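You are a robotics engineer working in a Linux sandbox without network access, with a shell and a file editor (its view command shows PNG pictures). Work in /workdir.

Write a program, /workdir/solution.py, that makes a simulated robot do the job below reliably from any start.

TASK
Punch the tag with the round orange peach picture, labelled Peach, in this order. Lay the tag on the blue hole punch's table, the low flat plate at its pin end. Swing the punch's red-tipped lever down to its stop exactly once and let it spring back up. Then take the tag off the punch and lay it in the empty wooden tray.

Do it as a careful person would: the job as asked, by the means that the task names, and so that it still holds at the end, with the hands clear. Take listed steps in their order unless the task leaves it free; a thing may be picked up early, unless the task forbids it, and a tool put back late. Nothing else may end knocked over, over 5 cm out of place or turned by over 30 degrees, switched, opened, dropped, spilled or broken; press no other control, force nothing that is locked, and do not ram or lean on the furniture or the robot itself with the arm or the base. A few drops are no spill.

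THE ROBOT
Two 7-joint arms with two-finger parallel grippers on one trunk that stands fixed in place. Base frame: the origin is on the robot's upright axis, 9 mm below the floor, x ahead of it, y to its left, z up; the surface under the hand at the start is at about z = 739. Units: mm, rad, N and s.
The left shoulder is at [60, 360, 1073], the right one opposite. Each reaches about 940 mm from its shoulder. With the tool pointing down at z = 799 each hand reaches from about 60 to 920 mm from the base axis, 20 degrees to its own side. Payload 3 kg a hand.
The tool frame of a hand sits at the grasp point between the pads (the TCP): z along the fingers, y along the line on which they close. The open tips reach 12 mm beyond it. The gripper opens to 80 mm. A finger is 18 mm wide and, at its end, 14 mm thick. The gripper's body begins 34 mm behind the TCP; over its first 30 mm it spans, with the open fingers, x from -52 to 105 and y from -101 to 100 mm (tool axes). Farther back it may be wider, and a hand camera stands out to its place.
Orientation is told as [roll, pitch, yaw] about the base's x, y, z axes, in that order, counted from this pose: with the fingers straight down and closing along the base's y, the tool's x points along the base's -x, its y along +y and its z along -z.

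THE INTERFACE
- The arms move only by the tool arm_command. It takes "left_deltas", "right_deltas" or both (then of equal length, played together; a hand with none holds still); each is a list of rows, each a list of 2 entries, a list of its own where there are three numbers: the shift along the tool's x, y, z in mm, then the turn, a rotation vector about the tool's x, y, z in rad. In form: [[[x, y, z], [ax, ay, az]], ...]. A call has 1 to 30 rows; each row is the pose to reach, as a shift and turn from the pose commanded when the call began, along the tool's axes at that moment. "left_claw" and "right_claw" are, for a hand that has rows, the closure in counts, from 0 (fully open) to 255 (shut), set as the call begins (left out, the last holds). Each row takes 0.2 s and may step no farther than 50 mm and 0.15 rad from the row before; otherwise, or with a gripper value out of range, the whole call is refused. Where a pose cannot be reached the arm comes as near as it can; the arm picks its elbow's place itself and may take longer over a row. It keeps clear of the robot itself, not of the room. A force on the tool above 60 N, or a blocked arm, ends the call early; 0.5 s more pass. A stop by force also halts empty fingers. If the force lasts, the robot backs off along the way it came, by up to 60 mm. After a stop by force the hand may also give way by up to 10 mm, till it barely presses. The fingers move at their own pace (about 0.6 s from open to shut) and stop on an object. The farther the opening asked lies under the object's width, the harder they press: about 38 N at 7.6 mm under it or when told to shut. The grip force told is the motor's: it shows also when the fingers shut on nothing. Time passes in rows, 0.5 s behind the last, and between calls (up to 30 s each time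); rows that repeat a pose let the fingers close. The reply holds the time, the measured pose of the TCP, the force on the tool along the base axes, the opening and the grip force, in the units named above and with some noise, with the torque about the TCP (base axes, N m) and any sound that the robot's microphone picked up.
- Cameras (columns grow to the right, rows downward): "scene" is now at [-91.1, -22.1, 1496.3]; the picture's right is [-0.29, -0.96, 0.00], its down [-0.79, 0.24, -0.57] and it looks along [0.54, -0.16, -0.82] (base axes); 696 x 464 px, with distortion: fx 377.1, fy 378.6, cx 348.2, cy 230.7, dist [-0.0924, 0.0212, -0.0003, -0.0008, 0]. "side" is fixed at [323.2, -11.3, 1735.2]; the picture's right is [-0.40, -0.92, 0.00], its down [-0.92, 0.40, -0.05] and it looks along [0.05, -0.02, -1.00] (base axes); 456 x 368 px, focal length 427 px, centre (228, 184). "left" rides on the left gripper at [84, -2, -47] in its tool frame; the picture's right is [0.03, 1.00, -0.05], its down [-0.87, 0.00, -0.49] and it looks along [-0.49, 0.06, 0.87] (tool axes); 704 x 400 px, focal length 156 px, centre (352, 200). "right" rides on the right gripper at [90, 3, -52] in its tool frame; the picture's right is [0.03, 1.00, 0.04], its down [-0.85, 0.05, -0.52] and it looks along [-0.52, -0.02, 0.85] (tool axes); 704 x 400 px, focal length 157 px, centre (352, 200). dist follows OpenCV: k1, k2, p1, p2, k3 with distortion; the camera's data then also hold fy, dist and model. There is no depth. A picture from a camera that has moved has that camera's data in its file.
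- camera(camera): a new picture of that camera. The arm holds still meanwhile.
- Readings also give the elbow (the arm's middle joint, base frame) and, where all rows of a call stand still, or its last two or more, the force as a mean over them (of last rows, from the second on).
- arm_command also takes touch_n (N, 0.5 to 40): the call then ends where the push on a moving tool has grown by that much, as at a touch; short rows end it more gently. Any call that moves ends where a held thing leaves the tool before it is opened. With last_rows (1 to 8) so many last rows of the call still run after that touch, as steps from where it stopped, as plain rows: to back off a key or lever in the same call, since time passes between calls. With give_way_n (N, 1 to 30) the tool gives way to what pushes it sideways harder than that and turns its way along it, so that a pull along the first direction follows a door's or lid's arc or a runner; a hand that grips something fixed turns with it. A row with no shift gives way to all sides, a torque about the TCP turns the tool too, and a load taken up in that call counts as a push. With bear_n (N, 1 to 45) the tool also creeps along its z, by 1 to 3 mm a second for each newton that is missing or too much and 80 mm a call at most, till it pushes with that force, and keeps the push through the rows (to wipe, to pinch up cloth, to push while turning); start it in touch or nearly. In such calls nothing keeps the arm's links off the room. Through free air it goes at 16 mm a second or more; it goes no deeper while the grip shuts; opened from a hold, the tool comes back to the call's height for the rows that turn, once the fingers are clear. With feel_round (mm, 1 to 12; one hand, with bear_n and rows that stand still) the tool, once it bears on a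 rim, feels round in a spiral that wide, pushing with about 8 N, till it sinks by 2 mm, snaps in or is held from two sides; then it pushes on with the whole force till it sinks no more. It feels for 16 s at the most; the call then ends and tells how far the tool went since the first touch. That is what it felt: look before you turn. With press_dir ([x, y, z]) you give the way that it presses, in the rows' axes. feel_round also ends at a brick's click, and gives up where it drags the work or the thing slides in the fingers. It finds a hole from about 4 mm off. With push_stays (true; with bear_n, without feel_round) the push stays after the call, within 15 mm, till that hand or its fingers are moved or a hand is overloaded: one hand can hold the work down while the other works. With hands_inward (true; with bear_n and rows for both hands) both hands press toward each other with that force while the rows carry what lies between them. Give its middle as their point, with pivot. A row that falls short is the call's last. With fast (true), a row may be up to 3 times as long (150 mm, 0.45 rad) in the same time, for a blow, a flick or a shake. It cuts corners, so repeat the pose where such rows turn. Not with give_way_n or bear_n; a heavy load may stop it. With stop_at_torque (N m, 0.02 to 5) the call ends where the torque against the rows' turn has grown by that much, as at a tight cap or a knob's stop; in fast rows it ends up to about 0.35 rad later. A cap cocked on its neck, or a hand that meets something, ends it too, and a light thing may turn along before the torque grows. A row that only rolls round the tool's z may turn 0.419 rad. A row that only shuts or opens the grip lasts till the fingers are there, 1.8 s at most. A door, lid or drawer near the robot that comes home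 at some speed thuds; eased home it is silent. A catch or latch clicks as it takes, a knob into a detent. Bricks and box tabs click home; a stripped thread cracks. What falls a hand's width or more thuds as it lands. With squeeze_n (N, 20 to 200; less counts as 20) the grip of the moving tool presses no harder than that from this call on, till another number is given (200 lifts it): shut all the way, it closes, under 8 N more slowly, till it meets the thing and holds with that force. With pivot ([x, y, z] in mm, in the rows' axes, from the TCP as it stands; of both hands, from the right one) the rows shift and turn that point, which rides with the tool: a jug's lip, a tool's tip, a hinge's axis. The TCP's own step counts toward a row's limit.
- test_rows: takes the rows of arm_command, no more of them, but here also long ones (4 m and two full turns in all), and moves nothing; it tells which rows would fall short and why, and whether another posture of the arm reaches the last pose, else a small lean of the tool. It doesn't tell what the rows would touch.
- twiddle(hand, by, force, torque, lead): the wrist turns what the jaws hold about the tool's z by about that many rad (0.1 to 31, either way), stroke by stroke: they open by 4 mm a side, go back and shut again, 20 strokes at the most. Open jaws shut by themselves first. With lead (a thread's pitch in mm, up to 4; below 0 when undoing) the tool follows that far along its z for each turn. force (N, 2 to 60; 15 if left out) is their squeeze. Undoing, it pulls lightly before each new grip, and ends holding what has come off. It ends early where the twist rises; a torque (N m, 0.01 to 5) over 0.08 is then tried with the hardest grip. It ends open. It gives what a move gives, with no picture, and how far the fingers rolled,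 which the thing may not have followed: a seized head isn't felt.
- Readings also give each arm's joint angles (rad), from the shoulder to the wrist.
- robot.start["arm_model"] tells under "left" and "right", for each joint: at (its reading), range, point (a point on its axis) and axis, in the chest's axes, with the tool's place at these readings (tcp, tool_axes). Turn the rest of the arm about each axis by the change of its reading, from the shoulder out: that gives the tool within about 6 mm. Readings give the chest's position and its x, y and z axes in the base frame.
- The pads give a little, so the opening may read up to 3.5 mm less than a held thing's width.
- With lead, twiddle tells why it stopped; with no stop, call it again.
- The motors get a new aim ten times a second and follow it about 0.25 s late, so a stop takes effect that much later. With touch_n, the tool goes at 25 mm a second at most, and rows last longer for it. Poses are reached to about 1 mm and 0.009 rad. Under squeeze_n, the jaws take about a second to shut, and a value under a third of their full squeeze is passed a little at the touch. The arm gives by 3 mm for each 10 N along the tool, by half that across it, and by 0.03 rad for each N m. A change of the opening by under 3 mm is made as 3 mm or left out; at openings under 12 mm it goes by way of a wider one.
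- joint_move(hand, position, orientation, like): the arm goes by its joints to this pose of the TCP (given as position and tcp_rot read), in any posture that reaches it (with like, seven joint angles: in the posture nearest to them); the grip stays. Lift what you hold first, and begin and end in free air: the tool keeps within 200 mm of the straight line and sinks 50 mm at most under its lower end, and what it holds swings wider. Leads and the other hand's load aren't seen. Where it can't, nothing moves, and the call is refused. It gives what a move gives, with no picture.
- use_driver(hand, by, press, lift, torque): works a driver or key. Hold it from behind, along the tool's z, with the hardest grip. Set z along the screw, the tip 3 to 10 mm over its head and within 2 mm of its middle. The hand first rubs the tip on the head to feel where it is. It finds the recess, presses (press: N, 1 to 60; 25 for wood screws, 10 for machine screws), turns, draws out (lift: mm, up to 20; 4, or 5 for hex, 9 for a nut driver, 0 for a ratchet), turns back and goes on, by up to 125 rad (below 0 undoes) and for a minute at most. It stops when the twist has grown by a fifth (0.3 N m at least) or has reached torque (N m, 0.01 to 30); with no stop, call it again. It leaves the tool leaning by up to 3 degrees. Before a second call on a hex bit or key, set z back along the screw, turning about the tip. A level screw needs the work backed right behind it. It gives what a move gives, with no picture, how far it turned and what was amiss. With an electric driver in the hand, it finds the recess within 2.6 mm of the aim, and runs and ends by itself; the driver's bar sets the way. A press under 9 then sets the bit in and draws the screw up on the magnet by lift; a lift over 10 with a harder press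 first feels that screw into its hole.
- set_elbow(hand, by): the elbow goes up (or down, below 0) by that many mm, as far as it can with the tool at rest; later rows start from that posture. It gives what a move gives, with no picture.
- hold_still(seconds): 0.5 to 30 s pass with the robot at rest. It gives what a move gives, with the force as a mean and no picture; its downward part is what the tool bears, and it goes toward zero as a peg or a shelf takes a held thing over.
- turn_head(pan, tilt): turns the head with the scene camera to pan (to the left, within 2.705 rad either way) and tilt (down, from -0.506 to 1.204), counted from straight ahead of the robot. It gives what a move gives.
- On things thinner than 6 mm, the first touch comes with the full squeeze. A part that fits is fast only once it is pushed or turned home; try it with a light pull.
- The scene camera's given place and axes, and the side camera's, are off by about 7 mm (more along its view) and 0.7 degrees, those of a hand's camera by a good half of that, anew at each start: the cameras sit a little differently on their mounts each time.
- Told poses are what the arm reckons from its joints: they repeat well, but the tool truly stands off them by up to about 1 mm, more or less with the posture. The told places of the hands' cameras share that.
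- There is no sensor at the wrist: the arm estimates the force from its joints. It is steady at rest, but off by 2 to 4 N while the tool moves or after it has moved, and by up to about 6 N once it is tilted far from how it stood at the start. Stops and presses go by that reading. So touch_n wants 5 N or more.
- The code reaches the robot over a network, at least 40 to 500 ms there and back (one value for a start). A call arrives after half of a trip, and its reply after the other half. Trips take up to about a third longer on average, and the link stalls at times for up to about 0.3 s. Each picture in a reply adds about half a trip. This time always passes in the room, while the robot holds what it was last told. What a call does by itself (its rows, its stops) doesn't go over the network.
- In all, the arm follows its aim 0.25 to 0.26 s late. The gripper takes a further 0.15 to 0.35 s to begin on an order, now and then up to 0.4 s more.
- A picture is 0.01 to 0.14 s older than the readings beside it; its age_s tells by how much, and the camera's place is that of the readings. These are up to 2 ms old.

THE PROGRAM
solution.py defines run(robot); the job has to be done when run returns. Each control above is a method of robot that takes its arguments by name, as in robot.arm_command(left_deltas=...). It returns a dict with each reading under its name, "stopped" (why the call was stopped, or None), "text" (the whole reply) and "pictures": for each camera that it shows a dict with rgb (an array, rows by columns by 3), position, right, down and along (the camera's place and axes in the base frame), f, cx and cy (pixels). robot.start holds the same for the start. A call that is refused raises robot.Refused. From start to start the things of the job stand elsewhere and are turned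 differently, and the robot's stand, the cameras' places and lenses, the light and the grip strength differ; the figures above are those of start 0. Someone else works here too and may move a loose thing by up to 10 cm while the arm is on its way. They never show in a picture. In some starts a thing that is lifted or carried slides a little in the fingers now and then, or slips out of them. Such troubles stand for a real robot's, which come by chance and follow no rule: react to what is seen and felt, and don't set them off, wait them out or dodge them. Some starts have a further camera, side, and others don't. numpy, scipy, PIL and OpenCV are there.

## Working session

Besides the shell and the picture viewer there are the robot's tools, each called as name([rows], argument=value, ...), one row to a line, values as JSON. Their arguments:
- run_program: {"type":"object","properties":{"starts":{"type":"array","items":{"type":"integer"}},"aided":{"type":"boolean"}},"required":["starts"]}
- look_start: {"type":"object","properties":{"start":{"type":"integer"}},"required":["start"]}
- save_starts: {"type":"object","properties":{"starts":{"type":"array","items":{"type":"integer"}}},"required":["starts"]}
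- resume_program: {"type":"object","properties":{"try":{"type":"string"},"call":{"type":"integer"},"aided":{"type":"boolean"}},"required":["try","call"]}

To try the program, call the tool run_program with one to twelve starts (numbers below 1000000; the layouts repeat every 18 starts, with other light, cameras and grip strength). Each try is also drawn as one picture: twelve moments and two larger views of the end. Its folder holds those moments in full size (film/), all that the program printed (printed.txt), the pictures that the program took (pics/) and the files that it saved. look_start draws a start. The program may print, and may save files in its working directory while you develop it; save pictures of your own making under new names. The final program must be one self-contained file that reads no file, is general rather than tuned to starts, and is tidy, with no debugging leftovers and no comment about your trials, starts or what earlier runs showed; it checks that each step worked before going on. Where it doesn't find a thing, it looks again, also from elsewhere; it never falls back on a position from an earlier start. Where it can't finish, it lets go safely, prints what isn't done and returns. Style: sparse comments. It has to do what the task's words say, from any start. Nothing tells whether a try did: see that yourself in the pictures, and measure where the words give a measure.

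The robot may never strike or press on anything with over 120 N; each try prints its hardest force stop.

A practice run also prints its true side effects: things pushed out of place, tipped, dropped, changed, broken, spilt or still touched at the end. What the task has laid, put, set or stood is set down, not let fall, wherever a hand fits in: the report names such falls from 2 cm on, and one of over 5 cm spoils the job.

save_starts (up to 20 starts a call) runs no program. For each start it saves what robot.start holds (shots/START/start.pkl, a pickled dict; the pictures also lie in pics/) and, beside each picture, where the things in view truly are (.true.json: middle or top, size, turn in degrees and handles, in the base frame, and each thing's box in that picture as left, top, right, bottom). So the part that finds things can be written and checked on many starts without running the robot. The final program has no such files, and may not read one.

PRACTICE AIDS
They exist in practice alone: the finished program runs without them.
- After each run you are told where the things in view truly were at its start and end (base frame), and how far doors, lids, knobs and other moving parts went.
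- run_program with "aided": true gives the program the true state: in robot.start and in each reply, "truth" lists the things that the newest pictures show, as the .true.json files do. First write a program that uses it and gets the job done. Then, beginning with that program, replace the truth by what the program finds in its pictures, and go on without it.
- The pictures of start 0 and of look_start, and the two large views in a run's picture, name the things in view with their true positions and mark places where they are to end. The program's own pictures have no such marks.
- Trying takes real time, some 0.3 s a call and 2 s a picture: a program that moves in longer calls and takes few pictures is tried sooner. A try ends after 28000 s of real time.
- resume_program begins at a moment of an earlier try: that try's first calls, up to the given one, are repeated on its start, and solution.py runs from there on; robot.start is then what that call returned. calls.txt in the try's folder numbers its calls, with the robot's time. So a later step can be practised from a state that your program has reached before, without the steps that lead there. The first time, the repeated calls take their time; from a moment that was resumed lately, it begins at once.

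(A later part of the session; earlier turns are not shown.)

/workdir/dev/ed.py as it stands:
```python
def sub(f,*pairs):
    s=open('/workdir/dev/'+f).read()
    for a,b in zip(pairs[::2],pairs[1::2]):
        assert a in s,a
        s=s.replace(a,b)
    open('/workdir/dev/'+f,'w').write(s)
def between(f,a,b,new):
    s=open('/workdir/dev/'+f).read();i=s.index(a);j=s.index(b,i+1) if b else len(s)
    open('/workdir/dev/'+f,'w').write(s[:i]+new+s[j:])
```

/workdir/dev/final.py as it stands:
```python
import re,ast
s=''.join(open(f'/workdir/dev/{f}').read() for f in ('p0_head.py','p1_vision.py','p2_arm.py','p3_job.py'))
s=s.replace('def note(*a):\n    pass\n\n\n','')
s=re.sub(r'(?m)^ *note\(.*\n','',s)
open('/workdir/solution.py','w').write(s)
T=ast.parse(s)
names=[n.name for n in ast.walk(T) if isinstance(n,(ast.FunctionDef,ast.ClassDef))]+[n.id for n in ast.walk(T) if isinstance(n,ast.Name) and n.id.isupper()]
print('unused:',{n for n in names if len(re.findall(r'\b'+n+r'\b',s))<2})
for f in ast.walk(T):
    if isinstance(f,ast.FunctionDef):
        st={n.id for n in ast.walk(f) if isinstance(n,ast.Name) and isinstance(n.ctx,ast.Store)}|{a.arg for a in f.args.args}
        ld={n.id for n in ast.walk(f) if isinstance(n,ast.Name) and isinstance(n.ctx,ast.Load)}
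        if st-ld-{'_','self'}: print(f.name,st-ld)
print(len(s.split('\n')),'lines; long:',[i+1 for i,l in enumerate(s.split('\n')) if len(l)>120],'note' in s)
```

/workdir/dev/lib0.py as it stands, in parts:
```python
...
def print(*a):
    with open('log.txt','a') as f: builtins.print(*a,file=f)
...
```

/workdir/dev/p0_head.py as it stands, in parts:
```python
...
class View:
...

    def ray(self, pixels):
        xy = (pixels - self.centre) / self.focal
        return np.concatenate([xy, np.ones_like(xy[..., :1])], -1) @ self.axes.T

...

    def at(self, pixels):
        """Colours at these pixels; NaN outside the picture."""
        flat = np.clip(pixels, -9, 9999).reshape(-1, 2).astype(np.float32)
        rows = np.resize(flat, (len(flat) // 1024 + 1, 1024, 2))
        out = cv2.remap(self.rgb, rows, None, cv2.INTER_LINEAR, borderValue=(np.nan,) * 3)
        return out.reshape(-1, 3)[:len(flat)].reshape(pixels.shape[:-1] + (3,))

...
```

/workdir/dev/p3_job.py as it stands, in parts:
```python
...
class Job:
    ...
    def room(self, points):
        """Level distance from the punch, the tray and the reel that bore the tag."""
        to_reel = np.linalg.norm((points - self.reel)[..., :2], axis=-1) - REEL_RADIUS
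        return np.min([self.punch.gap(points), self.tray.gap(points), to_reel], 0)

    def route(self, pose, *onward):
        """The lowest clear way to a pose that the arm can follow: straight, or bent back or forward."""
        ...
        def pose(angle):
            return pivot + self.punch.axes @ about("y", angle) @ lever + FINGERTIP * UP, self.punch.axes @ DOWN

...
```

```bash
cd /workdir/dev; sed -n 300,560p p3_job.py
```

```text
        stop = on_punch(self.punch, BACK_STOP)
        lane = Lane(stop, self.desk, self.punch.heading)
        plate, landing = stop[2] - self.desk, -0.32 * self.punch.length
        above = self.laying(lane, landing - 15, plate + 17, 45, 0)
        if not (self.hover(above, self.punch, PUNCH, self.measure_punch) and self.carrying()):
            return
        self.arm.move(*[self.laying(lane, landing, plate, 45, share) for share in (0, 0.5, 1)], step=6)
        self.arm.move(self.laying(lane, -2, plate, 45, 1), step=4)
        self.expect_tag(stop - self.tag.length / 2 * lane.ahead, lane.heading)
        self.arm.grip(20)
        self.arm.grip(56)
        self.arm.shift(-20 * lane.ahead, step=5)
        self.arm.shift(30 * UP)

    def nudge(self, distance):
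        edge, axes = self.tag.point(NEAR_END), self.punch.axes @ DOWN
        behind = np.r_[edge[:2], self.desk + FINGERTIP + 1.5] - (FINGER_WIDTH / 2 + 8) * self.punch.axes[:, 0]
        self.travel((behind + 30 * UP, axes), opening=0)
        self.arm.move((behind, axes), (behind + (8 + distance) * self.punch.axes[:, 0], axes), (behind, axes), step=4)
        self.arm.shift(30 * UP)

    def setting_down(self, lane, lean):
        """Poses that lower the held tag onto the lane's origin, and those that then lead away from it."""
        poses = [self.laying(lane, self.tag.length / 2 - 3, TRAY_FLOOR + above, lean, share)
                 for above, share in ((25, 0), (0, 0), (0, 0.5), (0, 1))]
        place, axes = poses[-1]
        return poses, [(place - 9 * lane.ahead + rise * UP, axes) for rise in (6, 70)]

    def set_down(self, lane, poses, away):
        self.arm.move(*poses[1:], step=6)
        self.expect_tag(lane.origin + 5 * lane.ahead + TRAY_FLOOR * UP, lane.heading)
        self.arm.grip(16)
        self.arm.grip(28)
        self.arm.move(*away, step=6)

    def tray_approach(self):
        """A lane and poses with which the tag fits the tray, the hand misses the punch and the arm reaches."""
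        easiest = bearing(self.tray.centre - SHOULDER) - 65

        def cost(choice):
            turn, lean = choice
            askew = abs(wrap(turn, 90)) / 2 + 12 * (abs(wrap(turn, 180)) > 45)
            return abs(wrap(self.tray.heading + turn - easiest)) / 3 + askew - 2 * lean

        for turn, lean in sorted(itertools.product(range(0, 360, 15), range(45, 10, -5)), key=cost):
            spare = self.tray.size - 2 * TRAY_WALL - np.abs(about("z", turn)) @ self.tag.size
            lane = Lane(self.tray.centre, self.desk, wrap(self.tray.heading + turn))
            poses, away = self.setting_down(lane, lean)
            if spare[:2].min() > 17 and abs(lane.heading) < 115 and self.fits(poses[-1]) and self.route(*poses, *away):
                note("approach", lane.heading, turn, lean)
                return lane, poses, away
        raise Setback("the tray is out of reach")

    def put_in_tray(self):
        lane, poses, away = self.tray_approach()
        if self.hover(poses[0], self.tray, TRAY, self.measure_tray) and self.carrying():
            self.set_down(lane, poses, away)

    def let_go(self):
        """Lays a tag that is still held on the desk before the punch."""
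        with contextlib.suppress(Setback, self.robot.Refused):
            if self.carrying():
                lane = Lane(self.punch.point((-0.92, 0, 0)), self.desk, self.punch.heading)
                poses, away = self.setting_down(lane, 45)
                self.travel(poses[0], step=25)
                self.set_down(lane, poses, away)

    def swing_lever(self):
        """Leads the handle down its arc in small steps, through the cut and onto the stop, and back."""
        pivot = on_punch(self.punch, PIVOT)
        lever = (on_punch(self.punch, PRESS_POINT) - pivot) @ self.punch.axes

        def pose(angle):
            return pivot + self.punch.axes @ about("y", angle) @ lever + FINGERTIP * UP, self.punch.axes @ DOWN

        if not self.hover(raised(pose(0), 50), self.punch, PUNCH, self.measure_punch):
            self.persist(self.lay_on_punch)
            raise Setback("the punch has moved")
        self.arm.move(pose(-4), step=10)
        idle = self.arm.force[2]
        for angle in np.arange(3, 42, 1.5):
            stopped = self.arm.move(pose(angle), pose(angle), step=3, may_stop=True)
            rise = self.arm.pose[0][2] - FINGERTIP - pivot[2]
            swing = np.degrees(np.arctan2(lever[2], lever[0]) - np.arcsin(rise / np.linalg.norm(lever)))
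            stalled = swing < self.deepest_swing + 0.3 and swing > LEVER_SWING - 3
            self.deepest_swing = max(self.deepest_swing, swing)
            if stopped or self.arm.force[2] - idle > (14 if stalled else 55):
                break
        note("lever", angle, swing, self.arm.force)
        self.arm.move(*[pose(a) for a in np.linspace(swing, -8, 10)], step=4)
        self.arm.shift(40 * UP)

    def lever_is_up(self, *stance):
        seen = fit([self.look(self.punch.centre, *stance)], self.punch, PUNCH, SLIDES, (6, 3, 2))
        note("sprang", seen.edges[1].support(seen))
        return seen.edges[PUNCH.index(HANDLE)].support(seen, 2).mean() > 0.5

    # Sliding a tag that lies too low for a finger to get under it

    def tag_pose(self, level):
        return np.r_[self.tag.centre[:2], level], about("z", self.tag.heading)

    def way_to(self, place, heading):
        axes = about("z", self.tag.heading + wrap(heading - self.tag.heading, 180))
        return line(self.tag_pose(place[2]), (place, axes), 6)

    def overhangs(self):
        front = self.desk_front
        return (front is not None and front.along(self.tag.point(NEAR_END)) < 9 - OVERHANG
                and abs(wrap(self.tag.heading - front.heading)) < 25)

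    def feel_desk_front(self):
        """The lane that leads onto the desk from its near edge, which is felt out at two clear places."""
        strips = [np.linspace((200, y, self.desk), (420, y, self.desk), 45) for y in range(-200, 320, 20)]
        strips = [s for s in strips if min(self.room(s).min(), self.tag.gap(s).min()) > 22]
        if len(strips) < 2:
            raise GiveUp("the desk's edge isn't clear")
        brinks = []
        for strip in strips[0], strips[-1]:
            off, on = strip[[0, -1]] + FINGERTIP * UP
            axes = leaning(0, 0, 180)
            self.travel(((off + on) / 2 + 30 * UP, axes), opening=0)
            for _ in range(6):
                spot = (off + on) / 2
                self.arm.move((spot + 6 * UP, axes))
                self.arm.settle()
                felt = self.arm.move((spot - 6 * UP, axes), step=2, touch_n=6, may_stop=True)
                off, on = (off, spot) if felt else (spot, on)
                self.arm.move((spot + 8 * UP, axes))
            brinks.append((off + on) / 2 + (FINGER_WIDTH / 2, 0, 0))
        note("brinks", *brinks)
        return Lane(brinks[0], self.desk, bearing(brinks[1] - brinks[0]) - 90)

    def way_to_edge(self):
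        """Poses of the tag from where it lies to where it overhangs, round the things in between."""
        front = self.desk_front = self.desk_front or self.feel_desk_front()
        rim = np.r_[RIM.low[::4], CORNERS] * self.tag.size
        axes = about("z", self.tag.heading + wrap(front.heading - self.tag.heading, 180))
        start = self.tag_pose(self.desk)

        def cost(way):
            centres = np.array([centre for centre, _ in way])
            squeeze = np.maximum(8 - self.room(np.array([c + rim @ a.T for c, a in way])).min(1), 0)
            return len(way) + squeeze.sum() + np.maximum(18 - front.along(centres), 0).sum()

        for aside in (0, -50, 50, -100, 100, -150, 150):
            end = self.punch.centre + aside * self.punch.axes[:, 1]
            lane = Lane(end - (front.along(end) + OVERHANG) * front.ahead, self.desk, front.heading)
            goal = lane.origin + self.tag.length / 2 * lane.ahead, axes
            if self.room(goal[0] + rim @ axes.T).min() > 8 and self.route(*(lane.pose(-12, h, 40, 46) for h in (48, -11))):
                bends = [(start[0] + (dx, dy, 0), a) for dx in range(-120, 90, 30) for dy in range(-120, 121, 30)
                         for a in (start[1], axes)]
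                return min((line(start, bend, 8) + line(bend, goal, 8) for bend in bends), key=cost)
        raise GiveUp("the tag lies flat and the desk's edge is out of reach")

    def slide(self, way, shares=(0.15, -0.33, 0.33)):
        """Presses the fingertips on a low part of the tag and leads it along these poses."""
        level = way[0][0][2]
        start = self.tag_pose(level)
        spots = sorted(((u, v, 0) for v in (0, -0.25, 0.25) for u in shares),
                       key=lambda spot: max(self.tag.point(spot)[2] - level, 4))
        for spot, yaw in itertools.product(spots, (0, 90, 180, 45, 135, -45)):
            hand = about("z", yaw - self.tag.heading) @ DOWN
            poses = [(c + a @ (spot * self.tag.size) + FINGERTIP * UP, a @ hand) for c, a in [start] + way]
            if self.desk_front:
                poses = list(itertools.takewhile(lambda pose: self.desk_front.along(pose[0]) > 16, poses))
            if len(poses) > 1 and all(map(self.fits, poses)) and self.route(raised(poses[0], 30), *poses[::-4][::-1]):
                self.travel(raised(poses[0], 30), opening=0)
                depth = self.touch(poses[0], 9) - 1.5
                self.arm.follow([raised(pose, depth) for pose in poses])
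                self.arm.shift(30 * UP, step=10)
                centre, axes = way[len(poses) - 2]
                self.expect_tag(centre, bearing(axes[:, 0]))
                return
        raise Setback("the tag can't be reached where it lies")

    # The steps: each looks first, tells whether it is done and otherwise acts once.

    def survey(self):
        if self.desk is None:
            hands = min(self.spare_arm.pose[0][2], self.arm.pose[0][2])
            views = [View(self.robot.start["pictures"][name]) for name in ("scene", "left", "right")]
            self.desk = desk_height(views, hands - 450, hands - 170)
        self.spare_arm.move((np.r_[PARKING, self.desk + 380], DOWN))
        self.arm.move((np.r_[REST, max(self.arm.aim[0][2], self.desk + 280)], DOWN), opening=0)
        scene = View(self.robot.start["pictures"]["scene"])
        self.punch = self.search(find_punch, "punch", scene)
        self.measure_camera()
        self.measure_punch()
        self.desk = self.punch.centre[2]
        self.tray = self.search_tray(scene)
        note("survey", self)
        return True

    def lay_on_punch(self):
        if not self.carrying():
            self.locate_tag()
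            short, aside, skew = self.seat_error()
            if self.in_slot() and aside < 10 and skew < 12:
                return short < 6 or self.nudge(short - 3)
        if self.carrying() or self.pick_up():
            self.insert()
        return False

    def punch_once(self):
        if self.deepest_swing < 8:
            self.swing_lever()
        if self.deepest_swing < LEVER_SWING - 3:
            raise GiveUp("the lever didn't reach its stop")
        return self.lever_is_up(210, 0, 30, 20) or self.lever_is_up(200, -30, 40, 60)

    def lay_in_tray(self):
        if not self.carrying():
            self.measure_tray()
            self.locate_tag()
            corners = self.tag.point(CORNERS)
            if self.tray.gap(corners).max() < 0 and corners[:, 2].max() < self.desk + self.tray.size[2] - 3:
                return True
            if self.tray.gap(np.array([self.tag.centre, corners[corners[:, 2].argmin()]])).max() < 0:
                self.slide(self.way_to(self.tray.centre + TRAY_FLOOR * UP, self.tray.heading))
                return False
        if self.carrying() or self.pick_up():
            self.put_in_tray()
        return False

    def persist(self, step):
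        trouble = "it didn't come out right"
        for _ in range(10):
            try:
                if step():
                    return
            except (Setback, self.robot.Refused) as setback:
                trouble = setback
                note("SETBACK", str(setback))
                self.carrying()
                self.withdraw()
        raise GiveUp(trouble)


def run(robot):
    job = Job(robot)
    steps = [(job.survey, "finding the things"), (job.lay_on_punch, "laying the tag on the punch"),
             (job.punch_once, "punching it"), (job.lay_in_tray, "laying it in the tray")]
    try:
        while steps:
            job.persist(steps[0][0])
            steps.pop(0)
    except GiveUp as reason:
        print(f"Not done: {', '.join(name for _, name in steps)} ({reason}).")
        job.let_go()
    job.withdraw()
```

```bash
cd /workdir/dev; python3 - <<'E'
from ed import *
between('p0_head.py','    def ray(self','    def at(self','')
sub('p3_job.py','''            if self.room(goal[0] + rim @ axes.T).min() > 8 and self.route(*(lane.pose(-12, h, 40, 46) for h in (48, -11))):
''','''            scooping = [lane.pose(-12, height, 40, 46) for height in (48, -11)]
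            if self.room(goal[0] + rim @ axes.T).min() > 8 and self.route(*scooping):
''')
E
python3 final.py; cd ..; grep -n "note\|open(\|truth\|harness" solution.py; python3 -c "import solution; print('ok')"; tail -20 solution.py
```

```text
unused: set()
1074 lines; long: [] False
ok
                    return
            except (Setback, self.robot.Refused) as setback:
                trouble = setback
                self.carrying()
                self.withdraw()
        raise GiveUp(trouble)


def run(robot):
    job = Job(robot)
    steps = [(job.survey, "finding the things"), (job.lay_on_punch, "laying the tag on the punch"),
             (job.punch_once, "punching it"), (job.lay_in_tray, "laying it in the tray")]
    try:
        while steps:
            job.persist(steps[0][0])
            steps.pop(0)
    except GiveUp as reason:
        print(f"Not done: {', '.join(name for _, name in steps)} ({reason}).")
        job.let_go()
    job.withdraw()
```

run_program(starts=[126])

```text
start 126: the program ran to its end; ended at 241 s after 153 calls; force stops 0; side effects: none; picture: runs/037_start126/film.png
truly, at the start (base frame, mm): peach tag middle [574.0, 231.0, 760.0], its own corners [[524.0, 262.0, 760.0], [522.0, 202.0, 760.0], [624.0, 199.0, 760.0], [626.0, 259.0, 760.0]], 100% lying open; tag punch's table top [523.0, 70.0, 751.0], turned -96.0 degrees; tag punch lever middle [611.0, 61.0, 804.0], turned to -0.0 degrees (shut 0.0, open 21.0); wooden tag tray middle [462.0, -288.0, 748.0], turned -5.0 degrees; thread tension dial middle [673.0, -453.0, 971.0], turned to 90.0 degrees (shut 0.0, open 180.0); needle bar middle [713.0, -404.0, 877.0], slid to 0.0 (shut -1.0, open 21.0); cream ribbon reel middle [574.0, 231.0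, 749.0], turned -96.0 degrees; bobbin cover middle [655.0, -398.0, 815.0], slid to 0.0 (shut 0.0, open 35.0); presser foot middle [726.0, -405.0, 852.0], slid to 6.0 (shut 0.0, open 9.0); brown thread bobbin middle [673.0, -400.0, 806.0], turned -96.0 degrees; stitch width dial middle [657.0, -534.0, 941.0], turned to 96.0 degrees (shut 0.0, open 120.0); feed dog middle [712.0, -404.0, 814.0], slid to -0.0 (shut -1.0, open 3.0); accessory drawer middle [710.0, -339.0, 778.0], slid to 0.0 (shut 0.0, open 55.0); tag punch middle [589.0, 63.0, 766.0], turned -96.0 degrees; presser foot lever middle [822.0, -403.0, 905.0], turned to 70.0 degrees (shut 0.0, open 70.0); stitch length dial middle [642.0, -574.0, 941.0], turned to 60.0 degrees (shut 0.0, open 90.0)
truly, at the end (base frame, mm): peach tag middle [468.0, -289.0, 743.0], its own corners [[420.0, -254.0, 745.0], [414.0, -314.0, 745.0], [516.0, -324.0, 743.0], [522.0, -264.0, 743.0]], 100% lying open; tag punch's table top [523.0, 69.0, 751.0], turned -96.0 degrees; tag punch lever middle [612.0, 60.0, 804.0], turned to -0.0 degrees (shut 0.0, open 21.0); wooden tag tray middle [462.0, -288.0, 748.0], turned -5.0 degrees; tag punch middle [590.0, 62.0, 766.0], turned -96.0 degrees; plum tag middle [693.0, -87.0, 739.0], its own corners [[647.0, -49.0, 739.0], [638.0, -109.0, 739.0], [739.0, -124.0, 739.0], [748.0, -65.0, 739.0]], 100% lying open; lemon tag middle [699.0, -4.0, 739.0], its own corners [[646.0, 21.0, 739.0], [651.0, -39.0, 739.0], [752.0, -30.0, 739.0], [747.0, 30.0, 739.0]], 100% lying open; apple tag middle [709.0, 73.0, 739.0], its own corners [[663.0, 110.0, 740.0], [654.0, 51.0, 739.0], [755.0, 36.0, 739.0], [764.0, 96.0, 739.0]], 100% lying open; cream ribbon reel middle [578.0, 231.0, 749.0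], turned -97.0 degrees; bobbin cover middle [655.0, -398.0, 815.0], slid to 0.0 (shut 0.0, open 35.0); accessory drawer middle [710.0, -339.0, 778.0], slid to 0.0 (shut 0.0, open 55.0)
truly, parts that move: tag punch lever turns from 0 (shut) to 21 (open) degrees: -0 at the start, -0 to 21 on the way, -0 at the end; thread tension dial turns from 0 (shut) to 180 (open) degrees: 90 at the start, 90 to 90 on the way, 90 at the end; needle bar slides from -1 (shut) to 21 (open) mm: 0 at the start, 0 to 0 on the way, 0 at the end; bobbin cover slides from 0 (shut) to 35 (open) mm: 0 at the start, 0 to 0 on the way, 0 at the end; presser foot slides from 0 (shut) to 9 (open) mm: 6 at the start, 6 to 6 on the way, 6 at the end; stitch width dial turns from 0 (shut) to 120 (open) degrees: 96 at the start, 96 to 96 on the way, 96 at the end; feed dog slides from -1 (shut) to 3 (open) mm: -0 at the start, -0 to -0 on the way, -0 at the end; accessory drawer slides from 0 (shut) to 55 (open) mm: 0 at the start, 0 to 0 on the way, 0 at the end
```

View /workdir/runs/037_start126/film.png

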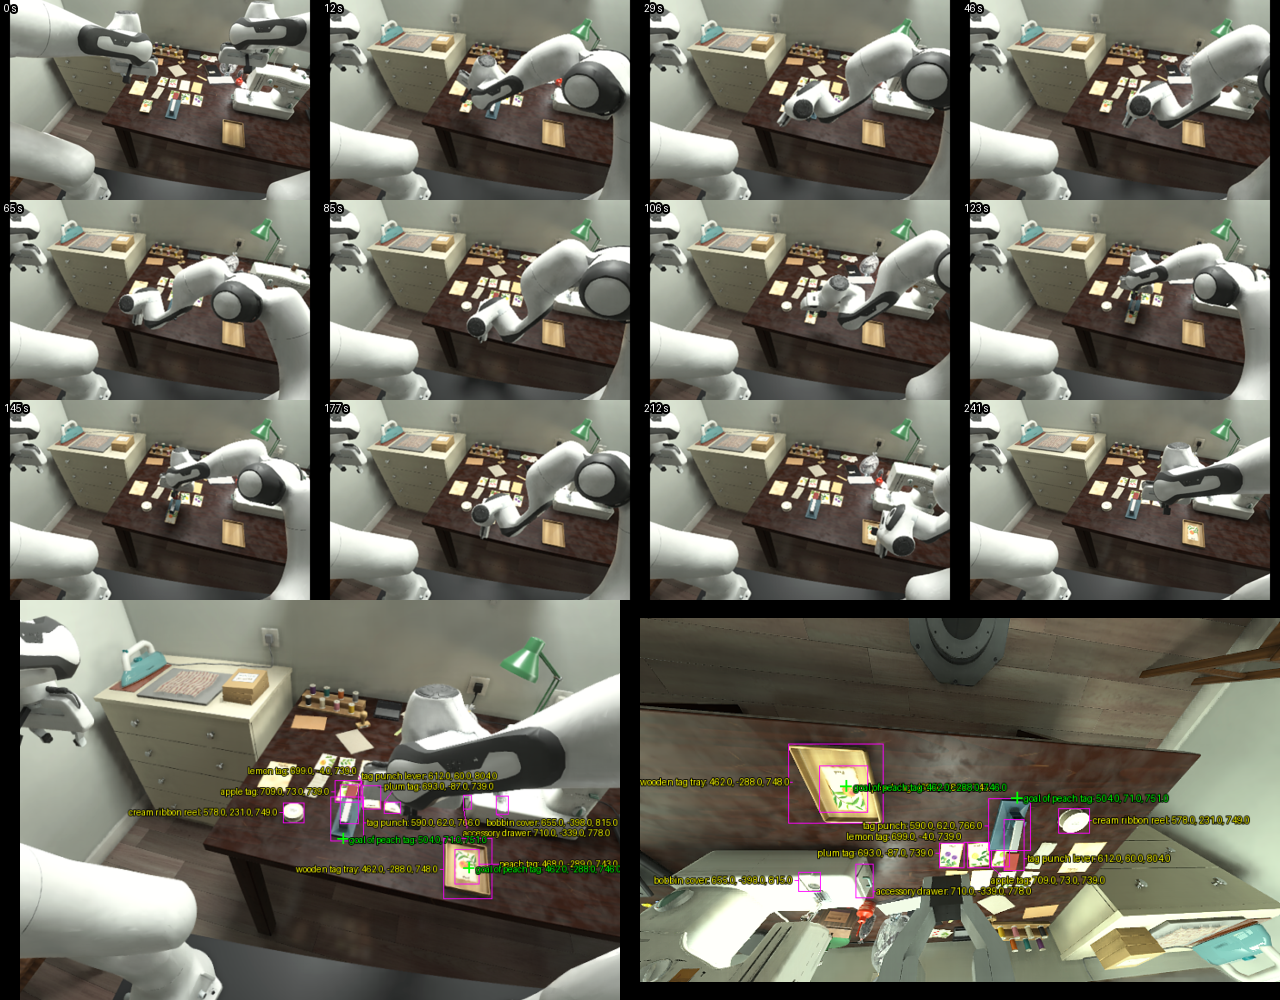

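run_program(starts=[1001,2002,3003,4004,5005,6006])

```text
start 1001: the program ran to its end; ended at 216 s after 158 calls; force stops 0; side effects: none; picture: runs/038_start1001/film.png
truly, at the start (base frame, mm): peach tag middle [488.0, 207.0, 736.0], its own corners [[438.0, 237.0, 736.0], [438.0, 178.0, 736.0], [538.0, 178.0, 736.0], [538.0, 237.0, 736.0]], 100% lying open; tag punch's table top [443.0, 48.0, 728.0], turned -94.0 degrees; tag punch lever middle [530.0, 42.0, 779.0], turned to -0.0 degrees (shut 0.0, open 21.0); wooden tag tray middle [379.0, -257.0, 725.0], turned 12.0 degrees; thread take-up link middle [610.0, -401.0, 968.0], slid to 0.0 (shut -2.0, open 34.0); thread tension dial middle [607.0, -456.0, 943.0], turned to 90.0 degrees (shut 0.0, open 180.0); needle bar middle [644.0, -407.0, 851.0], slid to 0.0 (shut -1.0, open 21.0); cream ribbon reel middle [488.0, 207.0, 726.0], turned -94.0 degrees; presser foot middle [656.0, -408.0, 826.0], slid to 5.9 (shut 0.0, open 9.0); bobbin cover middle [587.0, -403.0, 791.0], slid to 0.0 (shut 0.0, open 34.0); muslin strip middle [630.0, 168.0, 717.0], its own corners [[577.0, 202.0, 717.0], [571.0, 155.0, 717.0], [683.0, 134.0, 717.0], [690.0, 180.0, 717.0]], 100% lying open; presser foot lever middle [750.0, -403.0, 878.0], turned to 70.0 degrees (shut 0.0, open 70.0); brown thread bobbin middle [605.0, -404.0, 782.0], turned -94.0 degrees; feed dog middle [643.0, -407.0, 790.0], slid to -0.0 (shut -1.0, open 3.0); journal page middle [657.0, 310.0, 717.0], its own corners [[587.0, 361.0, 717.0], [586.0, 261.0, 717.0], [726.0, 259.0, 717.0], [728.0, 359.0, 717.0]], 100% lying open; accessory drawer middle [639.0, -343.0, 755.0], slid to 0.0 (shut 0.0, open 53.0)
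truly, at the end (base frame, mm): peach tag middle [384.0, -257.0, 720.0], its own corners [[336.0, -224.0, 720.0], [332.0, -283.0, 720.0], [432.0, -289.0, 720.0], [436.0, -230.0, 720.0]], 100% lying open; tag punch's table top [445.0, 49.0, 728.0], turned -94.0 degrees; tag punch lever middle [532.0, 43.0, 779.0], turned to -0.0 degrees (shut 0.0, open 21.0); wooden tag tray middle [379.0, -257.0, 725.0], turned 12.0 degrees; tag punch middle [510.0, 44.0, 742.0], turned -94.0 degrees; plum tag middle [614.0, -98.0, 717.0], its own corners [[568.0, -63.0, 717.0], [561.0, -122.0, 717.0], [660.0, -134.0, 717.0], [667.0, -75.0, 717.0]], 100% lying open; lemon tag middle [619.0, -20.0, 717.0], its own corners [[565.0, 3.0, 717.0], [573.0, -56.0, 717.0], [672.0, -43.0, 717.0], [664.0, 15.0, 717.0]], 100% lying open; apple tag middle [626.0, 59.0, 717.0], its own corners [[579.0, 92.0, 717.0], [573.0, 34.0, 717.0], [673.0, 25.0, 717.0], [678.0, 83.0, 717.0]], 100% lying open; thread take-up link middle [610.0, -401.0, 968.0], slid to 0.0 (shut -2.0, open 34.0); cream ribbon reel middle [478.0, 207.0, 726.0], turned -95.0 degrees; accessory drawer middle [639.0, -343.0, 755.0], slid to 0.0 (shut 0.0, open 53.0); bobbin cover middle [587.0, -403.0, 791.0], slid to 0.0 (shut 0.0, open 34.0); brown backing card middle [740.0, -86.0, 717.0], its own corners [[690.0, -46.0, 717.0], [682.0, -112.0, 717.0], [790.0, -125.0, 717.0], [798.0, -59.0, 717.0]], 100% lying open; muslin strip middle [630.0, 168.0, 717.0], its own corners [[577.0, 202.0, 717.0], [571.0, 155.0, 717.0], [683.0, 134.0, 717.0], [690.0, 180.0, 717.0]], 100% lying open; needle bar middle [644.0, -407.0, 851.0], slid to 0.0 (shut -1.0, open 21.0); brown thread bobbin middle [605.0, -404.0, 782.0], turned -94.0 degrees
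truly, parts that move: tag punch lever turns from 0 (shut) to 21 (open) degrees: -0 at the start, -0 to 21 on the way, -0 at the end; thread take-up link slides from -2 (shut) to 34 (open) mm: 0 at the start, 0 to 0 on the way, 0 at the end; thread tension dial turns from 0 (shut) to 180 (open) degrees: 90 at the start, 90 to 90 on the way, 90 at the end; needle bar slides from -1 (shut) to 21 (open) mm: 0 at the start, 0 to 0 on the way, 0 at the end; presser foot slides from 0 (shut) to 9 (open) mm: 5.9 at the start, 5.9 to 5.9 on the way, 5.9 at the end; bobbin cover slides from 0 (shut) to 34 (open) mm: 0 at the start, 0 to 0 on the way, 0 at the end; presser foot lever turns from 0 (shut) to 70 (open) degrees: 70 at the start, 70 to 70 on the way, 70 at the end; feed dog slides from -1 (shut) to 3 (open) mm: -0 at the start, -0 to -0 on the way, -0 at the end

start 2002: the program ran to its end; ended at 239 s after 154 calls; force stops 0; side effects: none; picture: runs/038_start2002/film.png
truly, at the start (base frame, mm): peach tag middle [519.0, 274.0, 798.0], its own corners [[465.0, 306.0, 798.0], [466.0, 242.0, 798.0], [573.0, 243.0, 798.0], [573.0, 306.0, 798.0]], 100% lying open; tag punch's table top [471.0, 102.0, 791.0], turned -94.0 degrees; tag punch lever middle [565.0, 96.0, 846.0], turned to -0.0 degrees (shut 0.0, open 21.0); wooden tag tray middle [417.0, -208.0, 788.0], turned -113.0 degrees; thread take-up link middle [653.0, -383.0, 1051.0], slid to 0.0 (shut -2.0, open 37.0); thread tension dial middle [650.0, -442.0, 1023.0], turned to 90.0 degrees (shut 0.0, open 180.0); needle bar middle [689.0, -389.0, 924.0], slid to 0.0 (shut -1.0, open 23.0); cream ribbon reel middle [519.0, 274.0, 788.0], turned -94.0 degrees; presser foot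 middle [703.0, -390.0, 897.0], slid to 6.4 (shut 0.0, open 9.0); bobbin cover middle [628.0, -385.0, 859.0], slid to 0.0 (shut 0.0, open 37.0); tag punch middle [541.0, 98.0, 807.0], turned -94.0 degrees; brown thread bobbin middle [648.0, -387.0, 849.0], turned -94.0 degrees; presser foot lever middle [804.0, -384.0, 954.0], turned to 70.0 degrees (shut 0.0, open 70.0); accessory drawer middle [684.0, -321.0, 820.0], slid to 0.0 (shut 0.0, open 58.0); feed dog middle [688.0, -389.0, 858.0], slid to -0.0 (shut -1.0, open 3.0); stitch width dial middle [636.0, -529.0, 991.0], turned to 96.0 degrees (shut 0.0, open 120.0)
truly, at the end (base frame, mm): peach tag middle [417.0, -214.0, 783.0], its own corners [[467.0, -177.0, 785.0], [409.0, -152.0, 785.0], [367.0, -251.0, 783.0], [425.0, -276.0, 783.0]], 100% lying open; tag punch's table top [471.0, 103.0, 791.0], turned -94.0 degrees; tag punch lever middle [565.0, 97.0, 846.0], turned to -0.0 degrees (shut 0.0, open 21.0); wooden tag tray middle [417.0, -208.0, 788.0], turned -113.0 degrees; tag punch middle [542.0, 99.0, 807.0], turned -94.0 degrees; plum tag middle [657.0, -56.0, 779.0], its own corners [[607.0, -18.0, 779.0], [599.0, -81.0, 779.0], [706.0, -94.0, 779.0], [714.0, -30.0, 779.0]], 100% lying open; lemon tag middle [660.0, 28.0, 779.0], its own corners [[603.0, 56.0, 779.0], [608.0, -8.0, 779.0], [716.0, 1.0, 779.0], [711.0, 65.0, 779.0]], 100% lying open; apple tag middle [666.0, 114.0, 779.0], its own corners [[615.0, 150.0, 779.0], [610.0, 86.0, 779.0], [717.0, 77.0, 779.0], [723.0, 141.0, 779.0]], 100% lying open; bobbin cover middle [628.0, -385.0, 859.0], slid to 0.0 (shut 0.0, open 37.0); accessory drawer middle [684.0, -321.0, 820.0], slid to 0.0 (shut 0.0, open 58.0); brown thread bobbin middle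 [648.0, -387.0, 849.0], turned -94.0 degrees; needle bar middle [689.0, -389.0, 924.0], slid to 0.0 (shut -1.0, open 23.0); thread tension dial middle [650.0, -442.0, 1023.0], turned to 90.0 degrees (shut 0.0, open 180.0); cream ribbon reel middle [514.0, 275.0, 788.0], turned -94.0 degrees; presser foot middle [703.0, -390.0, 897.0], slid to 6.4 (shut 0.0, open 9.0); brown backing card middle [792.0, -42.0, 779.0], its own corners [[738.0, 1.0, 779.0], [730.0, -71.0, 779.0], [847.0, -84.0, 779.0], [855.0, -13.0, 779.0]], 100% lying open
truly, parts that move: tag punch lever turns from 0 (shut) to 21 (open) degrees: -0 at the start, -0 to 21 on the way, -0 at the end; thread take-up link slides from -2 (shut) to 37 (open) mm: 0 at the start, 0 to 0 on the way, 0 at the end; thread tension dial turns from 0 (shut) to 180 (open) degrees: 90 at the start, 90 to 90 on the way, 90 at the end; needle bar slides from -1 (shut) to 23 (open) mm: 0 at the start, 0 to 0 on the way, 0 at the end; presser foot slides from 0 (shut) to 9 (open) mm: 6.4 at the start, 6.4 to 6.4 on the way, 6.4 at the end; bobbin cover slides from 0 (shut) to 37 (open) mm: 0 at the start, 0 to 0 on the way, 0 at the end; presser foot lever turns from 0 (shut) to 70 (open) degrees: 70 at the start, 70 to 70 on the way, 70 at the end; accessory drawer slides from 0 (shut) to 58 (open) mm: 0 at the start, 0 to 0 on the way, 0 at the end

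start 3003: the program ran to its end; ended at 254 s after 154 calls; force stops 0; side effects: none; picture: runs/038_start3003/film.png
truly, at the start (base frame, mm): peach tag middle [540.0, 299.0, 808.0], its own corners [[485.0, 330.0, 807.0], [486.0, 266.0, 807.0], [595.0, 267.0, 807.0], [595.0, 332.0, 807.0]], 100% lying open; tag punch's table top [492.0, 124.0, 799.0], turned -93.0 degrees; tag punch lever middle [588.0, 118.0, 856.0], turned to -0.0 degrees (shut 0.0, open 21.0); wooden tag tray middle [441.0, -149.0, 796.0], turned 61.0 degrees; cream ribbon reel middle [540.0, 299.0, 797.0], turned -93.0 degrees; plum tag middle [682.0, -36.0, 787.0], its own corners [[631.0, 2.0, 787.0], [624.0, -62.0, 787.0], [733.0, -75.0, 787.0], [740.0, -10.0, 787.0]], 100% lying open; tag punch middle [564.0, 119.0, 815.0], turned -93.0 degrees; bobbin cover middle [655.0, -372.0, 868.0], slid to 0.0 (shut 0.0, open 38.0); needle bar middle [717.0, -375.0, 935.0], slid to 0.0 (shut -1.0, open 23.0); thread tension dial middle [677.0, -430.0, 1035.0], turned to 90.0 degrees (shut 0.0, open 180.0); accessory drawer middle [712.0, -306.0, 829.0], slid to 0.0 (shut 0.0, open 59.0); brown thread bobbin middle [675.0, -373.0, 859.0], turned -93.0 degrees; muslin strip middle [697.0, 256.0, 787.0], its own corners [[638.0, 294.0, 787.0], [631.0, 243.0, 787.0], [755.0, 220.0, 787.0], [762.0, 271.0, 787.0]], 100% lying open; lemon tag middle [683.0, 51.0, 787.0], its own corners [[626.0, 80.0, 787.0], [629.0, 16.0, 787.0], [739.0, 21.0, 787.0], [736.0, 85.0, 787.0]], 100% lying open; presser foot middle [731.0, -376.0, 907.0], slid to 6.5 (shut 0.0, open 9.0); feed dog middle [716.0, -376.0, 867.0], slid to -0.0 (shut -1.0, open 3.0)
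truly, at the end (base frame, mm): peach tag middle [447.0, -153.0, 791.0], its own corners [[415.0, -99.0, 791.0], [384.0, -155.0, 791.0], [480.0, -208.0, 791.0], [511.0, -152.0, 791.0]], 100% lying open; tag punch's table top [493.0, 124.0, 799.0], turned -93.0 degrees; tag punch lever middle [588.0, 118.0, 856.0], turned to -0.0 degrees (shut 0.0, open 21.0); wooden tag tray middle [441.0, -149.0, 796.0], turned 61.0 degrees; tag punch middle [564.0, 119.0, 815.0], turned -93.0 degrees; plum tag middle [682.0, -36.0, 787.0], its own corners [[631.0, 2.0, 787.0], [624.0, -62.0, 787.0], [733.0, -75.0, 787.0], [740.0, -10.0, 787.0]], 100% lying open; lemon tag middle [684.0, 51.0, 787.0], its own corners [[626.0, 79.0, 787.0], [632.0, 14.0, 787.0], [741.0, 23.0, 787.0], [736.0, 88.0, 787.0]], 100% lying open; bobbin cover middle [655.0, -372.0, 868.0], slid to 0.0 (shut 0.0, open 38.0); accessory drawer middle [712.0, -306.0, 829.0], slid to 0.0 (shut 0.0, open 59.0); apple tag middle [690.0, 136.0, 787.0], its own corners [[638.0, 172.0, 787.0], [633.0, 108.0, 787.0], [742.0, 99.0, 787.0], [747.0, 164.0, 787.0]], 100% lying open; brown thread bobbin middle [675.0, -373.0, 859.0], turned -93.0 degrees; needle bar middle [717.0, -375.0, 935.0], slid to 0.0 (shut -1.0, open 23.0); presser foot middle [731.0, -376.0, 907.0], slid to 6.5 (shut 0.0, open 9.0)
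truly, parts that move: tag punch lever turns from 0 (shut) to 21 (open) degrees: -0 at the start, -0 to 21 on the way, -0 at the end; bobbin cover slides from 0 (shut) to 38 (open) mm: 0 at the start, 0 to 0 on the way, 0 at the end; needle bar slides from -1 (shut) to 23 (open) mm: 0 at the start, 0 to 0 on the way, 0 at the end; thread tension dial turns from 0 (shut) to 180 (open) degrees: 90 at the start, 90 to 90 on the way, 90 at the end; accessory drawer slides from 0 (shut) to 59 (open) mm: 0 at the start, 0 to 0 on the way, 0 at the end; presser foot slides from 0 (shut) to 9 (open) mm: 6.5 at the start, 6.5 to 6.5 on the way, 6.5 at the end; feed dog slides from -1 (shut) to 3 (open) mm: -0 at the start, -0 to -0 on the way, -0 at the end; presser foot lever turns from 0 (shut) to 70 (open) degrees: 70 at the start, 70 to 70 on the way, 70 at the end

start 4004: the program ran to its end; ended at 235 s after 153 calls; force stops 0; side effects: none; picture: runs/038_start4004/film.png
truly, at the start (base frame, mm): peach tag middle [554.0, 269.0, 813.0], its own corners [[496.0, 296.0, 813.0], [502.0, 231.0, 813.0], [611.0, 241.0, 813.0], [605.0, 306.0, 813.0]], 100% lying open; tag punch's table top [520.0, 90.0, 806.0], turned -89.0 degrees; tag punch lever middle [616.0, 92.0, 862.0], turned to -0.0 degrees (shut 0.0, open 21.0); wooden tag tray middle [539.0, -232.0, 803.0], turned -32.0 degrees; thread tension dial middle [749.0, -448.0, 1042.0], turned to 90.0 degrees (shut 0.0, open 180.0); cream ribbon reel middle [554.0, 269.0, 803.0], turned -89.0 degrees; bobbin cover middle [722.0, -392.0, 875.0], slid to 0.0 (shut 0.0, open 38.0); presser foot middle [799.0, -390.0, 914.0], slid to 6.5 (shut 0.0, open 9.0); brown thread bobbin middle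 [742.0, -391.0, 865.0], turned -89.0 degrees; tag punch middle [592.0, 91.0, 822.0], turned -89.0 degrees; accessory drawer middle [773.0, -321.0, 835.0], slid to 0.0 (shut 0.0, open 59.0); muslin strip middle [714.0, 239.0, 794.0], its own corners [[652.0, 272.0, 794.0], [649.0, 220.0, 793.0], [775.0, 207.0, 793.0], [778.0, 259.0, 794.0]], 100% lying open; stitch width dial middle [742.0, -537.0, 1010.0], turned to 96.0 degrees (shut 0.0, open 120.0); apple tag middle [718.0, 119.0, 793.0], its own corners [[664.0, 153.0, 793.0], [663.0, 88.0, 793.0], [773.0, 86.0, 793.0], [774.0, 151.0, 793.0]], 100% lying open; plum tag middle [722.0, -54.0, 793.0], its own corners [[668.0, -20.0, 793.0], [666.0, -85.0, 793.0], [776.0, -88.0, 793.0], [778.0, -24.0, 793.0]], 100% lying open; presser foot lever middle [901.0, -375.0, 971.0], turned to 70.0 degrees (shut 0.0, open 70.0)
truly, at the end (base frame, mm): peach tag middle [546.0, -235.0, 798.0], its own corners [[517.0, -178.0, 798.0], [482.0, -233.0, 798.0], [574.0, -292.0, 798.0], [609.0, -238.0, 798.0]], 100% lying open; tag punch's table top [521.0, 90.0, 806.0], turned -89.0 degrees; tag punch lever middle [616.0, 92.0, 862.0], turned to -0.0 degrees (shut 0.0, open 21.0); wooden tag tray middle [539.0, -232.0, 803.0], turned -32.0 degrees; tag punch middle [592.0, 92.0, 822.0], turned -89.0 degrees; plum tag middle [722.0, -54.0, 793.0], its own corners [[668.0, -20.0, 793.0], [666.0, -85.0, 793.0], [776.0, -88.0, 793.0], [778.0, -24.0, 793.0]], 100% lying open; lemon tag middle [717.0, 33.0, 793.0], its own corners [[658.0, 56.0, 793.0], [668.0, -8.0, 793.0], [777.0, 9.0, 793.0], [767.0, 74.0, 793.0]], 100% lying open; apple tag middle [717.0, 119.0, 793.0], its own corners [[662.0, 151.0, 793.0], [662.0, 86.0, 793.0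], [772.0, 86.0, 793.0], [772.0, 151.0, 793.0]], 100% lying open; cream ribbon reel middle [555.0, 269.0, 803.0], turned -89.0 degrees
truly, parts that move: tag punch lever turns from 0 (shut) to 21 (open) degrees: -0 at the start, -0 to 21 on the way, -0 at the end; thread tension dial turns from 0 (shut) to 180 (open) degrees: 90 at the start, 90 to 90 on the way, 90 at the end; bobbin cover slides from 0 (shut) to 38 (open) mm: 0 at the start, 0 to 0 on the way, 0 at the end; presser foot slides from 0 (shut) to 9 (open) mm: 6.5 at the start, 6.5 to 6.5 on the way, 6.5 at the end; accessory drawer slides from 0 (shut) to 59 (open) mm: 0 at the start, 0 to 0 on the way, 0 at the end; stitch width dial turns from 0 (shut) to 120 (open) degrees: 96 at the start, 96 to 96 on the way, 96 at the end; presser foot lever turns from 0 (shut) to 70 (open) degrees: 70 at the start, 70 to 70 on the way, 70 at the end; stitch length dial turns from 0 (shut) to 90 (open) degrees: 60 at the start, 60 to 60 on the way, 60 at the end

start 5005: the program ran to its end; ended at 214 s after 153 calls; force stops 0; side effects: none; picture: runs/038_start5005/film.png
truly, at the start (base frame, mm): peach tag middle [465.0, 244.0, 741.0], its own corners [[411.0, 268.0, 741.0], [418.0, 209.0, 741.0], [519.0, 220.0, 741.0], [512.0, 280.0, 741.0]], 100% lying open; tag punch's table top [437.0, 78.0, 732.0], turned -88.0 degrees; tag punch lever middle [526.0, 82.0, 784.0], turned to -0.0 degrees (shut 0.0, open 21.0); wooden tag tray middle [468.0, -66.0, 729.0], turned 147.0 degrees; cream ribbon reel middle [465.0, 244.0, 730.0], turned -88.0 degrees; journal page middle [624.0, 367.0, 720.0], its own corners [[548.0, 411.0, 720.0], [558.0, 310.0, 720.0], [701.0, 323.0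, 720.0], [691.0, 425.0, 720.0]], 100% lying open; muslin strip middle [613.0, 220.0, 720.0], its own corners [[556.0, 249.0, 720.0], [554.0, 201.0, 720.0], [671.0, 191.0, 720.0], [672.0, 240.0, 720.0]], 100% lying open; tag punch middle [503.0, 81.0, 746.0], turned -88.0 degrees; plum tag middle [627.0, -51.0, 720.0], its own corners [[576.0, -21.0, 720.0], [576.0, -81.0, 720.0], [677.0, -82.0, 720.0], [678.0, -22.0, 720.0]], 100% lying open; lemon tag middle [619.0, 29.0, 720.0], its own corners [[565.0, 51.0, 720.0], [574.0, -8.0, 720.0], [674.0, 7.0, 720.0], [665.0, 66.0, 720.0]], 100% lying open; apple tag middle [620.0, 109.0, 720.0], its own corners [[569.0, 139.0, 720.0], [569.0, 79.0, 720.0], [671.0, 80.0, 720.0], [671.0, 140.0, 720.0]], 100% lying open; pear picture middle [745.0, 227.0, 720.0], its own corners [[697.0, 257.0, 720.0], [696.0, 199.0, 720.0], [792.0, 197.0, 720.0], [794.0, 255.0, 720.0]], 100% lying open; accessory drawer middle [679.0, -297.0, 759.0], slid to 0.0 (shut 0.0, open 54.0); needle bar middle [691.0, -360.0, 857.0], slid to 0.0 (shut -1.0, open 21.0); brown backing card middle [753.0, -25.0, 720.0], its own corners [[697.0, 10.0, 720.0], [697.0, -58.0, 720.0], [808.0, -59.0, 720.0], [809.0, 9.0, 720.0]], 100% lying open; bobbin cover middle [633.0, -363.0, 796.0], slid to 0.0 (shut 0.0, open 35.0)
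truly, at the end (base frame, mm): peach tag middle [470.0, -68.0, 724.0], its own corners [[444.0, -15.0, 724.0], [411.0, -65.0, 724.0], [496.0, -122.0, 724.0], [529.0, -71.0, 724.0]], 100% lying open; tag punch's table top [439.0, 79.0, 732.0], turned -88.0 degrees; tag punch lever middle [527.0, 82.0, 784.0], turned to -0.0 degrees (shut 0.0, open 21.0); wooden tag tray middle [468.0, -66.0, 729.0], turned 147.0 degrees; tag punch middle [505.0, 81.0, 746.0], turned -88.0 degrees; plum tag middle [627.0, -51.0, 720.0], its own corners [[576.0, -21.0, 720.0], [576.0, -81.0, 720.0], [677.0, -82.0, 720.0], [678.0, -22.0, 720.0]], 100% lying open; lemon tag middle [624.0, 29.0, 720.0], its own corners [[566.0, 44.0, 720.0], [583.0, -14.0, 720.0], [681.0, 15.0, 720.0], [664.0, 72.0, 720.0]], 100% lying open; apple tag middle [620.0, 108.0, 720.0], its own corners [[569.0, 138.0, 720.0], [569.0, 78.0, 720.0], [671.0, 78.0, 720.0], [670.0, 138.0, 720.0]], 100% lying open; bobbin cover middle [633.0, -363.0, 796.0], slid to 0.0 (shut 0.0, open 35.0); accessory drawer middle [679.0, -297.0, 759.0], slid to 0.0 (shut 0.0, open 54.0); needle bar middle [691.0, -360.0, 857.0], slid to 0.0 (shut -1.0, open 21.0); cream ribbon reel middle [470.0, 246.0, 730.0], turned -90.0 degrees; brown thread bobbin middle [652.0, -362.0, 787.0], turned -88.0 degrees; brown backing card middle [753.0, -25.0, 720.0], its own corners [[697.0, 10.0, 720.0], [697.0, -58.0, 720.0], [808.0, -59.0, 720.0], [809.0, 9.0, 720.0]], 100% lying open; presser foot middle [704.0, -360.0, 832.0], slid to 6.0 (shut 0.0, open 9.0); feed dog middle [690.0, -361.0, 795.0], slid to -0.0 (shut -1.0, open 3.0)
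truly, parts that move: tag punch lever turns from 0 (shut) to 21 (open) degrees: -0 at the start, -0 to 21 on the way, -0 at the end; accessory drawer slides from 0 (shut) to 54 (open) mm: 0 at the start, 0 to 0 on the way, 0 at the end; needle bar slides from -1 (shut) to 21 (open) mm: 0 at the start, 0 to 0 on the way, 0 at the end; bobbin cover slides from 0 (shut) to 35 (open) mm: 0 at the start, 0 to 0 on the way, 0 at the end; thread tension dial turns from 0 (shut) to 180 (open) degrees: 90 at the start, 90 to 90 on the way, 90 at the end; presser foot slides from 0 (shut) to 9 (open) mm: 6 at the start, 6 to 6 on the way, 6 at the end; punch pin slides from 0 (shut) to 5 (open) mm: -0 at the start, -0 to -0 on the way, -0 at the end; feed dog slides from -1 (shut) to 3 (open) mm: -0 at the start, -0 to -0 on the way, -0 at the end

start 6006: the program ran to its end; ended at 237 s after 153 calls; force stops 0; side effects: none; picture: runs/038_start6006/film.png
truly, at the start (base frame, mm): peach tag middle [485.0, 325.0, 801.0], its own corners [[426.0, 346.0, 801.0], [438.0, 284.0, 801.0], [544.0, 304.0, 801.0], [532.0, 367.0, 801.0]], 100% lying open; tag punch's table top [469.0, 148.0, 791.0], turned -83.0 degrees; tag punch lever middle [562.0, 159.0, 846.0], turned to -0.0 degrees (shut 0.0, open 21.0); wooden tag tray middle [496.0, -100.0, 787.0], turned 176.0 degrees; cream ribbon reel middle [485.0, 325.0, 790.0], turned -83.0 degrees; tag punch middle [538.0, 156.0, 807.0], turned -83.0 degrees; journal page middle [643.0, 468.0, 779.0], its own corners [[559.0, 508.0, 779.0], [578.0, 402.0, 779.0], [727.0, 428.0, 779.0], [709.0, 534.0, 779.0]], 100% lying open; muslin strip middle [643.0, 311.0, 779.0], its own corners [[580.0, 338.0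, 779.0], [583.0, 287.0, 779.0], [706.0, 286.0, 779.0], [704.0, 337.0, 779.0]], 100% lying open; plum tag middle [679.0, 26.0, 779.0], its own corners [[624.0, 54.0, 779.0], [628.0, -9.0, 779.0], [735.0, -2.0, 779.0], [731.0, 61.0, 779.0]], 100% lying open; lemon tag middle [665.0, 110.0, 779.0], its own corners [[606.0, 129.0, 779.0], [620.0, 67.0, 779.0], [725.0, 91.0, 779.0], [711.0, 153.0, 779.0]], 100% lying open; bobbin cover middle [711.0, -303.0, 859.0], slid to 0.0 (shut 0.0, open 37.0); apple tag middle [659.0, 195.0, 779.0], its own corners [[603.0, 222.0, 779.0], [608.0, 159.0, 779.0], [716.0, 168.0, 779.0], [710.0, 231.0, 779.0]], 100% lying open
truly, at the end (base frame, mm): peach tag middle [504.0, -96.0, 783.0], its own corners [[452.0, -61.0, 785.0], [448.0, -124.0, 785.0], [555.0, -132.0, 783.0], [560.0, -68.0, 783.0]], 100% lying open; tag punch's table top [469.0, 148.0, 791.0], turned -83.0 degrees; tag punch lever middle [562.0, 159.0, 847.0], turned to -0.0 degrees (shut 0.0, open 21.0); wooden tag tray middle [496.0, -100.0, 787.0], turned 176.0 degrees; tag punch middle [539.0, 156.0, 807.0], turned -83.0 degrees; plum tag middle [679.0, 26.0, 779.0], its own corners [[624.0, 54.0, 779.0], [628.0, -9.0, 779.0], [735.0, -2.0, 779.0], [731.0, 61.0, 779.0]], 100% lying open; lemon tag middle [666.0, 110.0, 779.0], its own corners [[607.0, 130.0, 779.0], [620.0, 67.0, 779.0], [725.0, 90.0, 779.0], [712.0, 152.0, 779.0]], 100% lying open; bobbin cover middle [711.0, -303.0, 859.0], slid to 0.0 (shut 0.0, open 37.0); accessory drawer middle [755.0, -229.0, 820.0], slid to 0.0 (shut 0.0, open 57.0); needle bar middle [772.0, -296.0, 924.0], slid to 0.0 (shut -1.0, open 23.0); apple tag middle [660.0, 195.0, 779.0], its own corners [[604.0, 223.0,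 779.0], [609.0, 159.0, 779.0], [716.0, 168.0, 779.0], [711.0, 231.0, 779.0]], 100% lying open; presser foot middle [786.0, -294.0, 897.0], slid to 6.4 (shut 0.0, open 9.0)
truly, parts that move: tag punch lever turns from 0 (shut) to 21 (open) degrees: -0 at the start, -0 to 21 on the way, -0 at the end; bobbin cover slides from 0 (shut) to 37 (open) mm: 0 at the start, 0 to 0 on the way, 0 at the end; needle bar slides from -1 (shut) to 23 (open) mm: 0 at the start, 0 to 0 on the way, 0 at the end; accessory drawer slides from 0 (shut) to 57 (open) mm: 0 at the start, 0 to 0 on the way, 0 at the end; punch pin slides from 0 (shut) to 6 (open) mm: -0 at the start, -0 to -0 on the way, -0 at the end; presser foot slides from 0 (shut) to 9 (open) mm: 6.4 at the start, 6.4 to 6.4 on the way, 6.4 at the end; rotary hook turns from 0 (shut) to 360 (open) degrees: -0 at the start, -0 to -0 on the way, -0 at the end; feed dog slides from -1 (shut) to 3 (open) mm: -0 at the start, -0 to -0 on the way, -0 at the end
```

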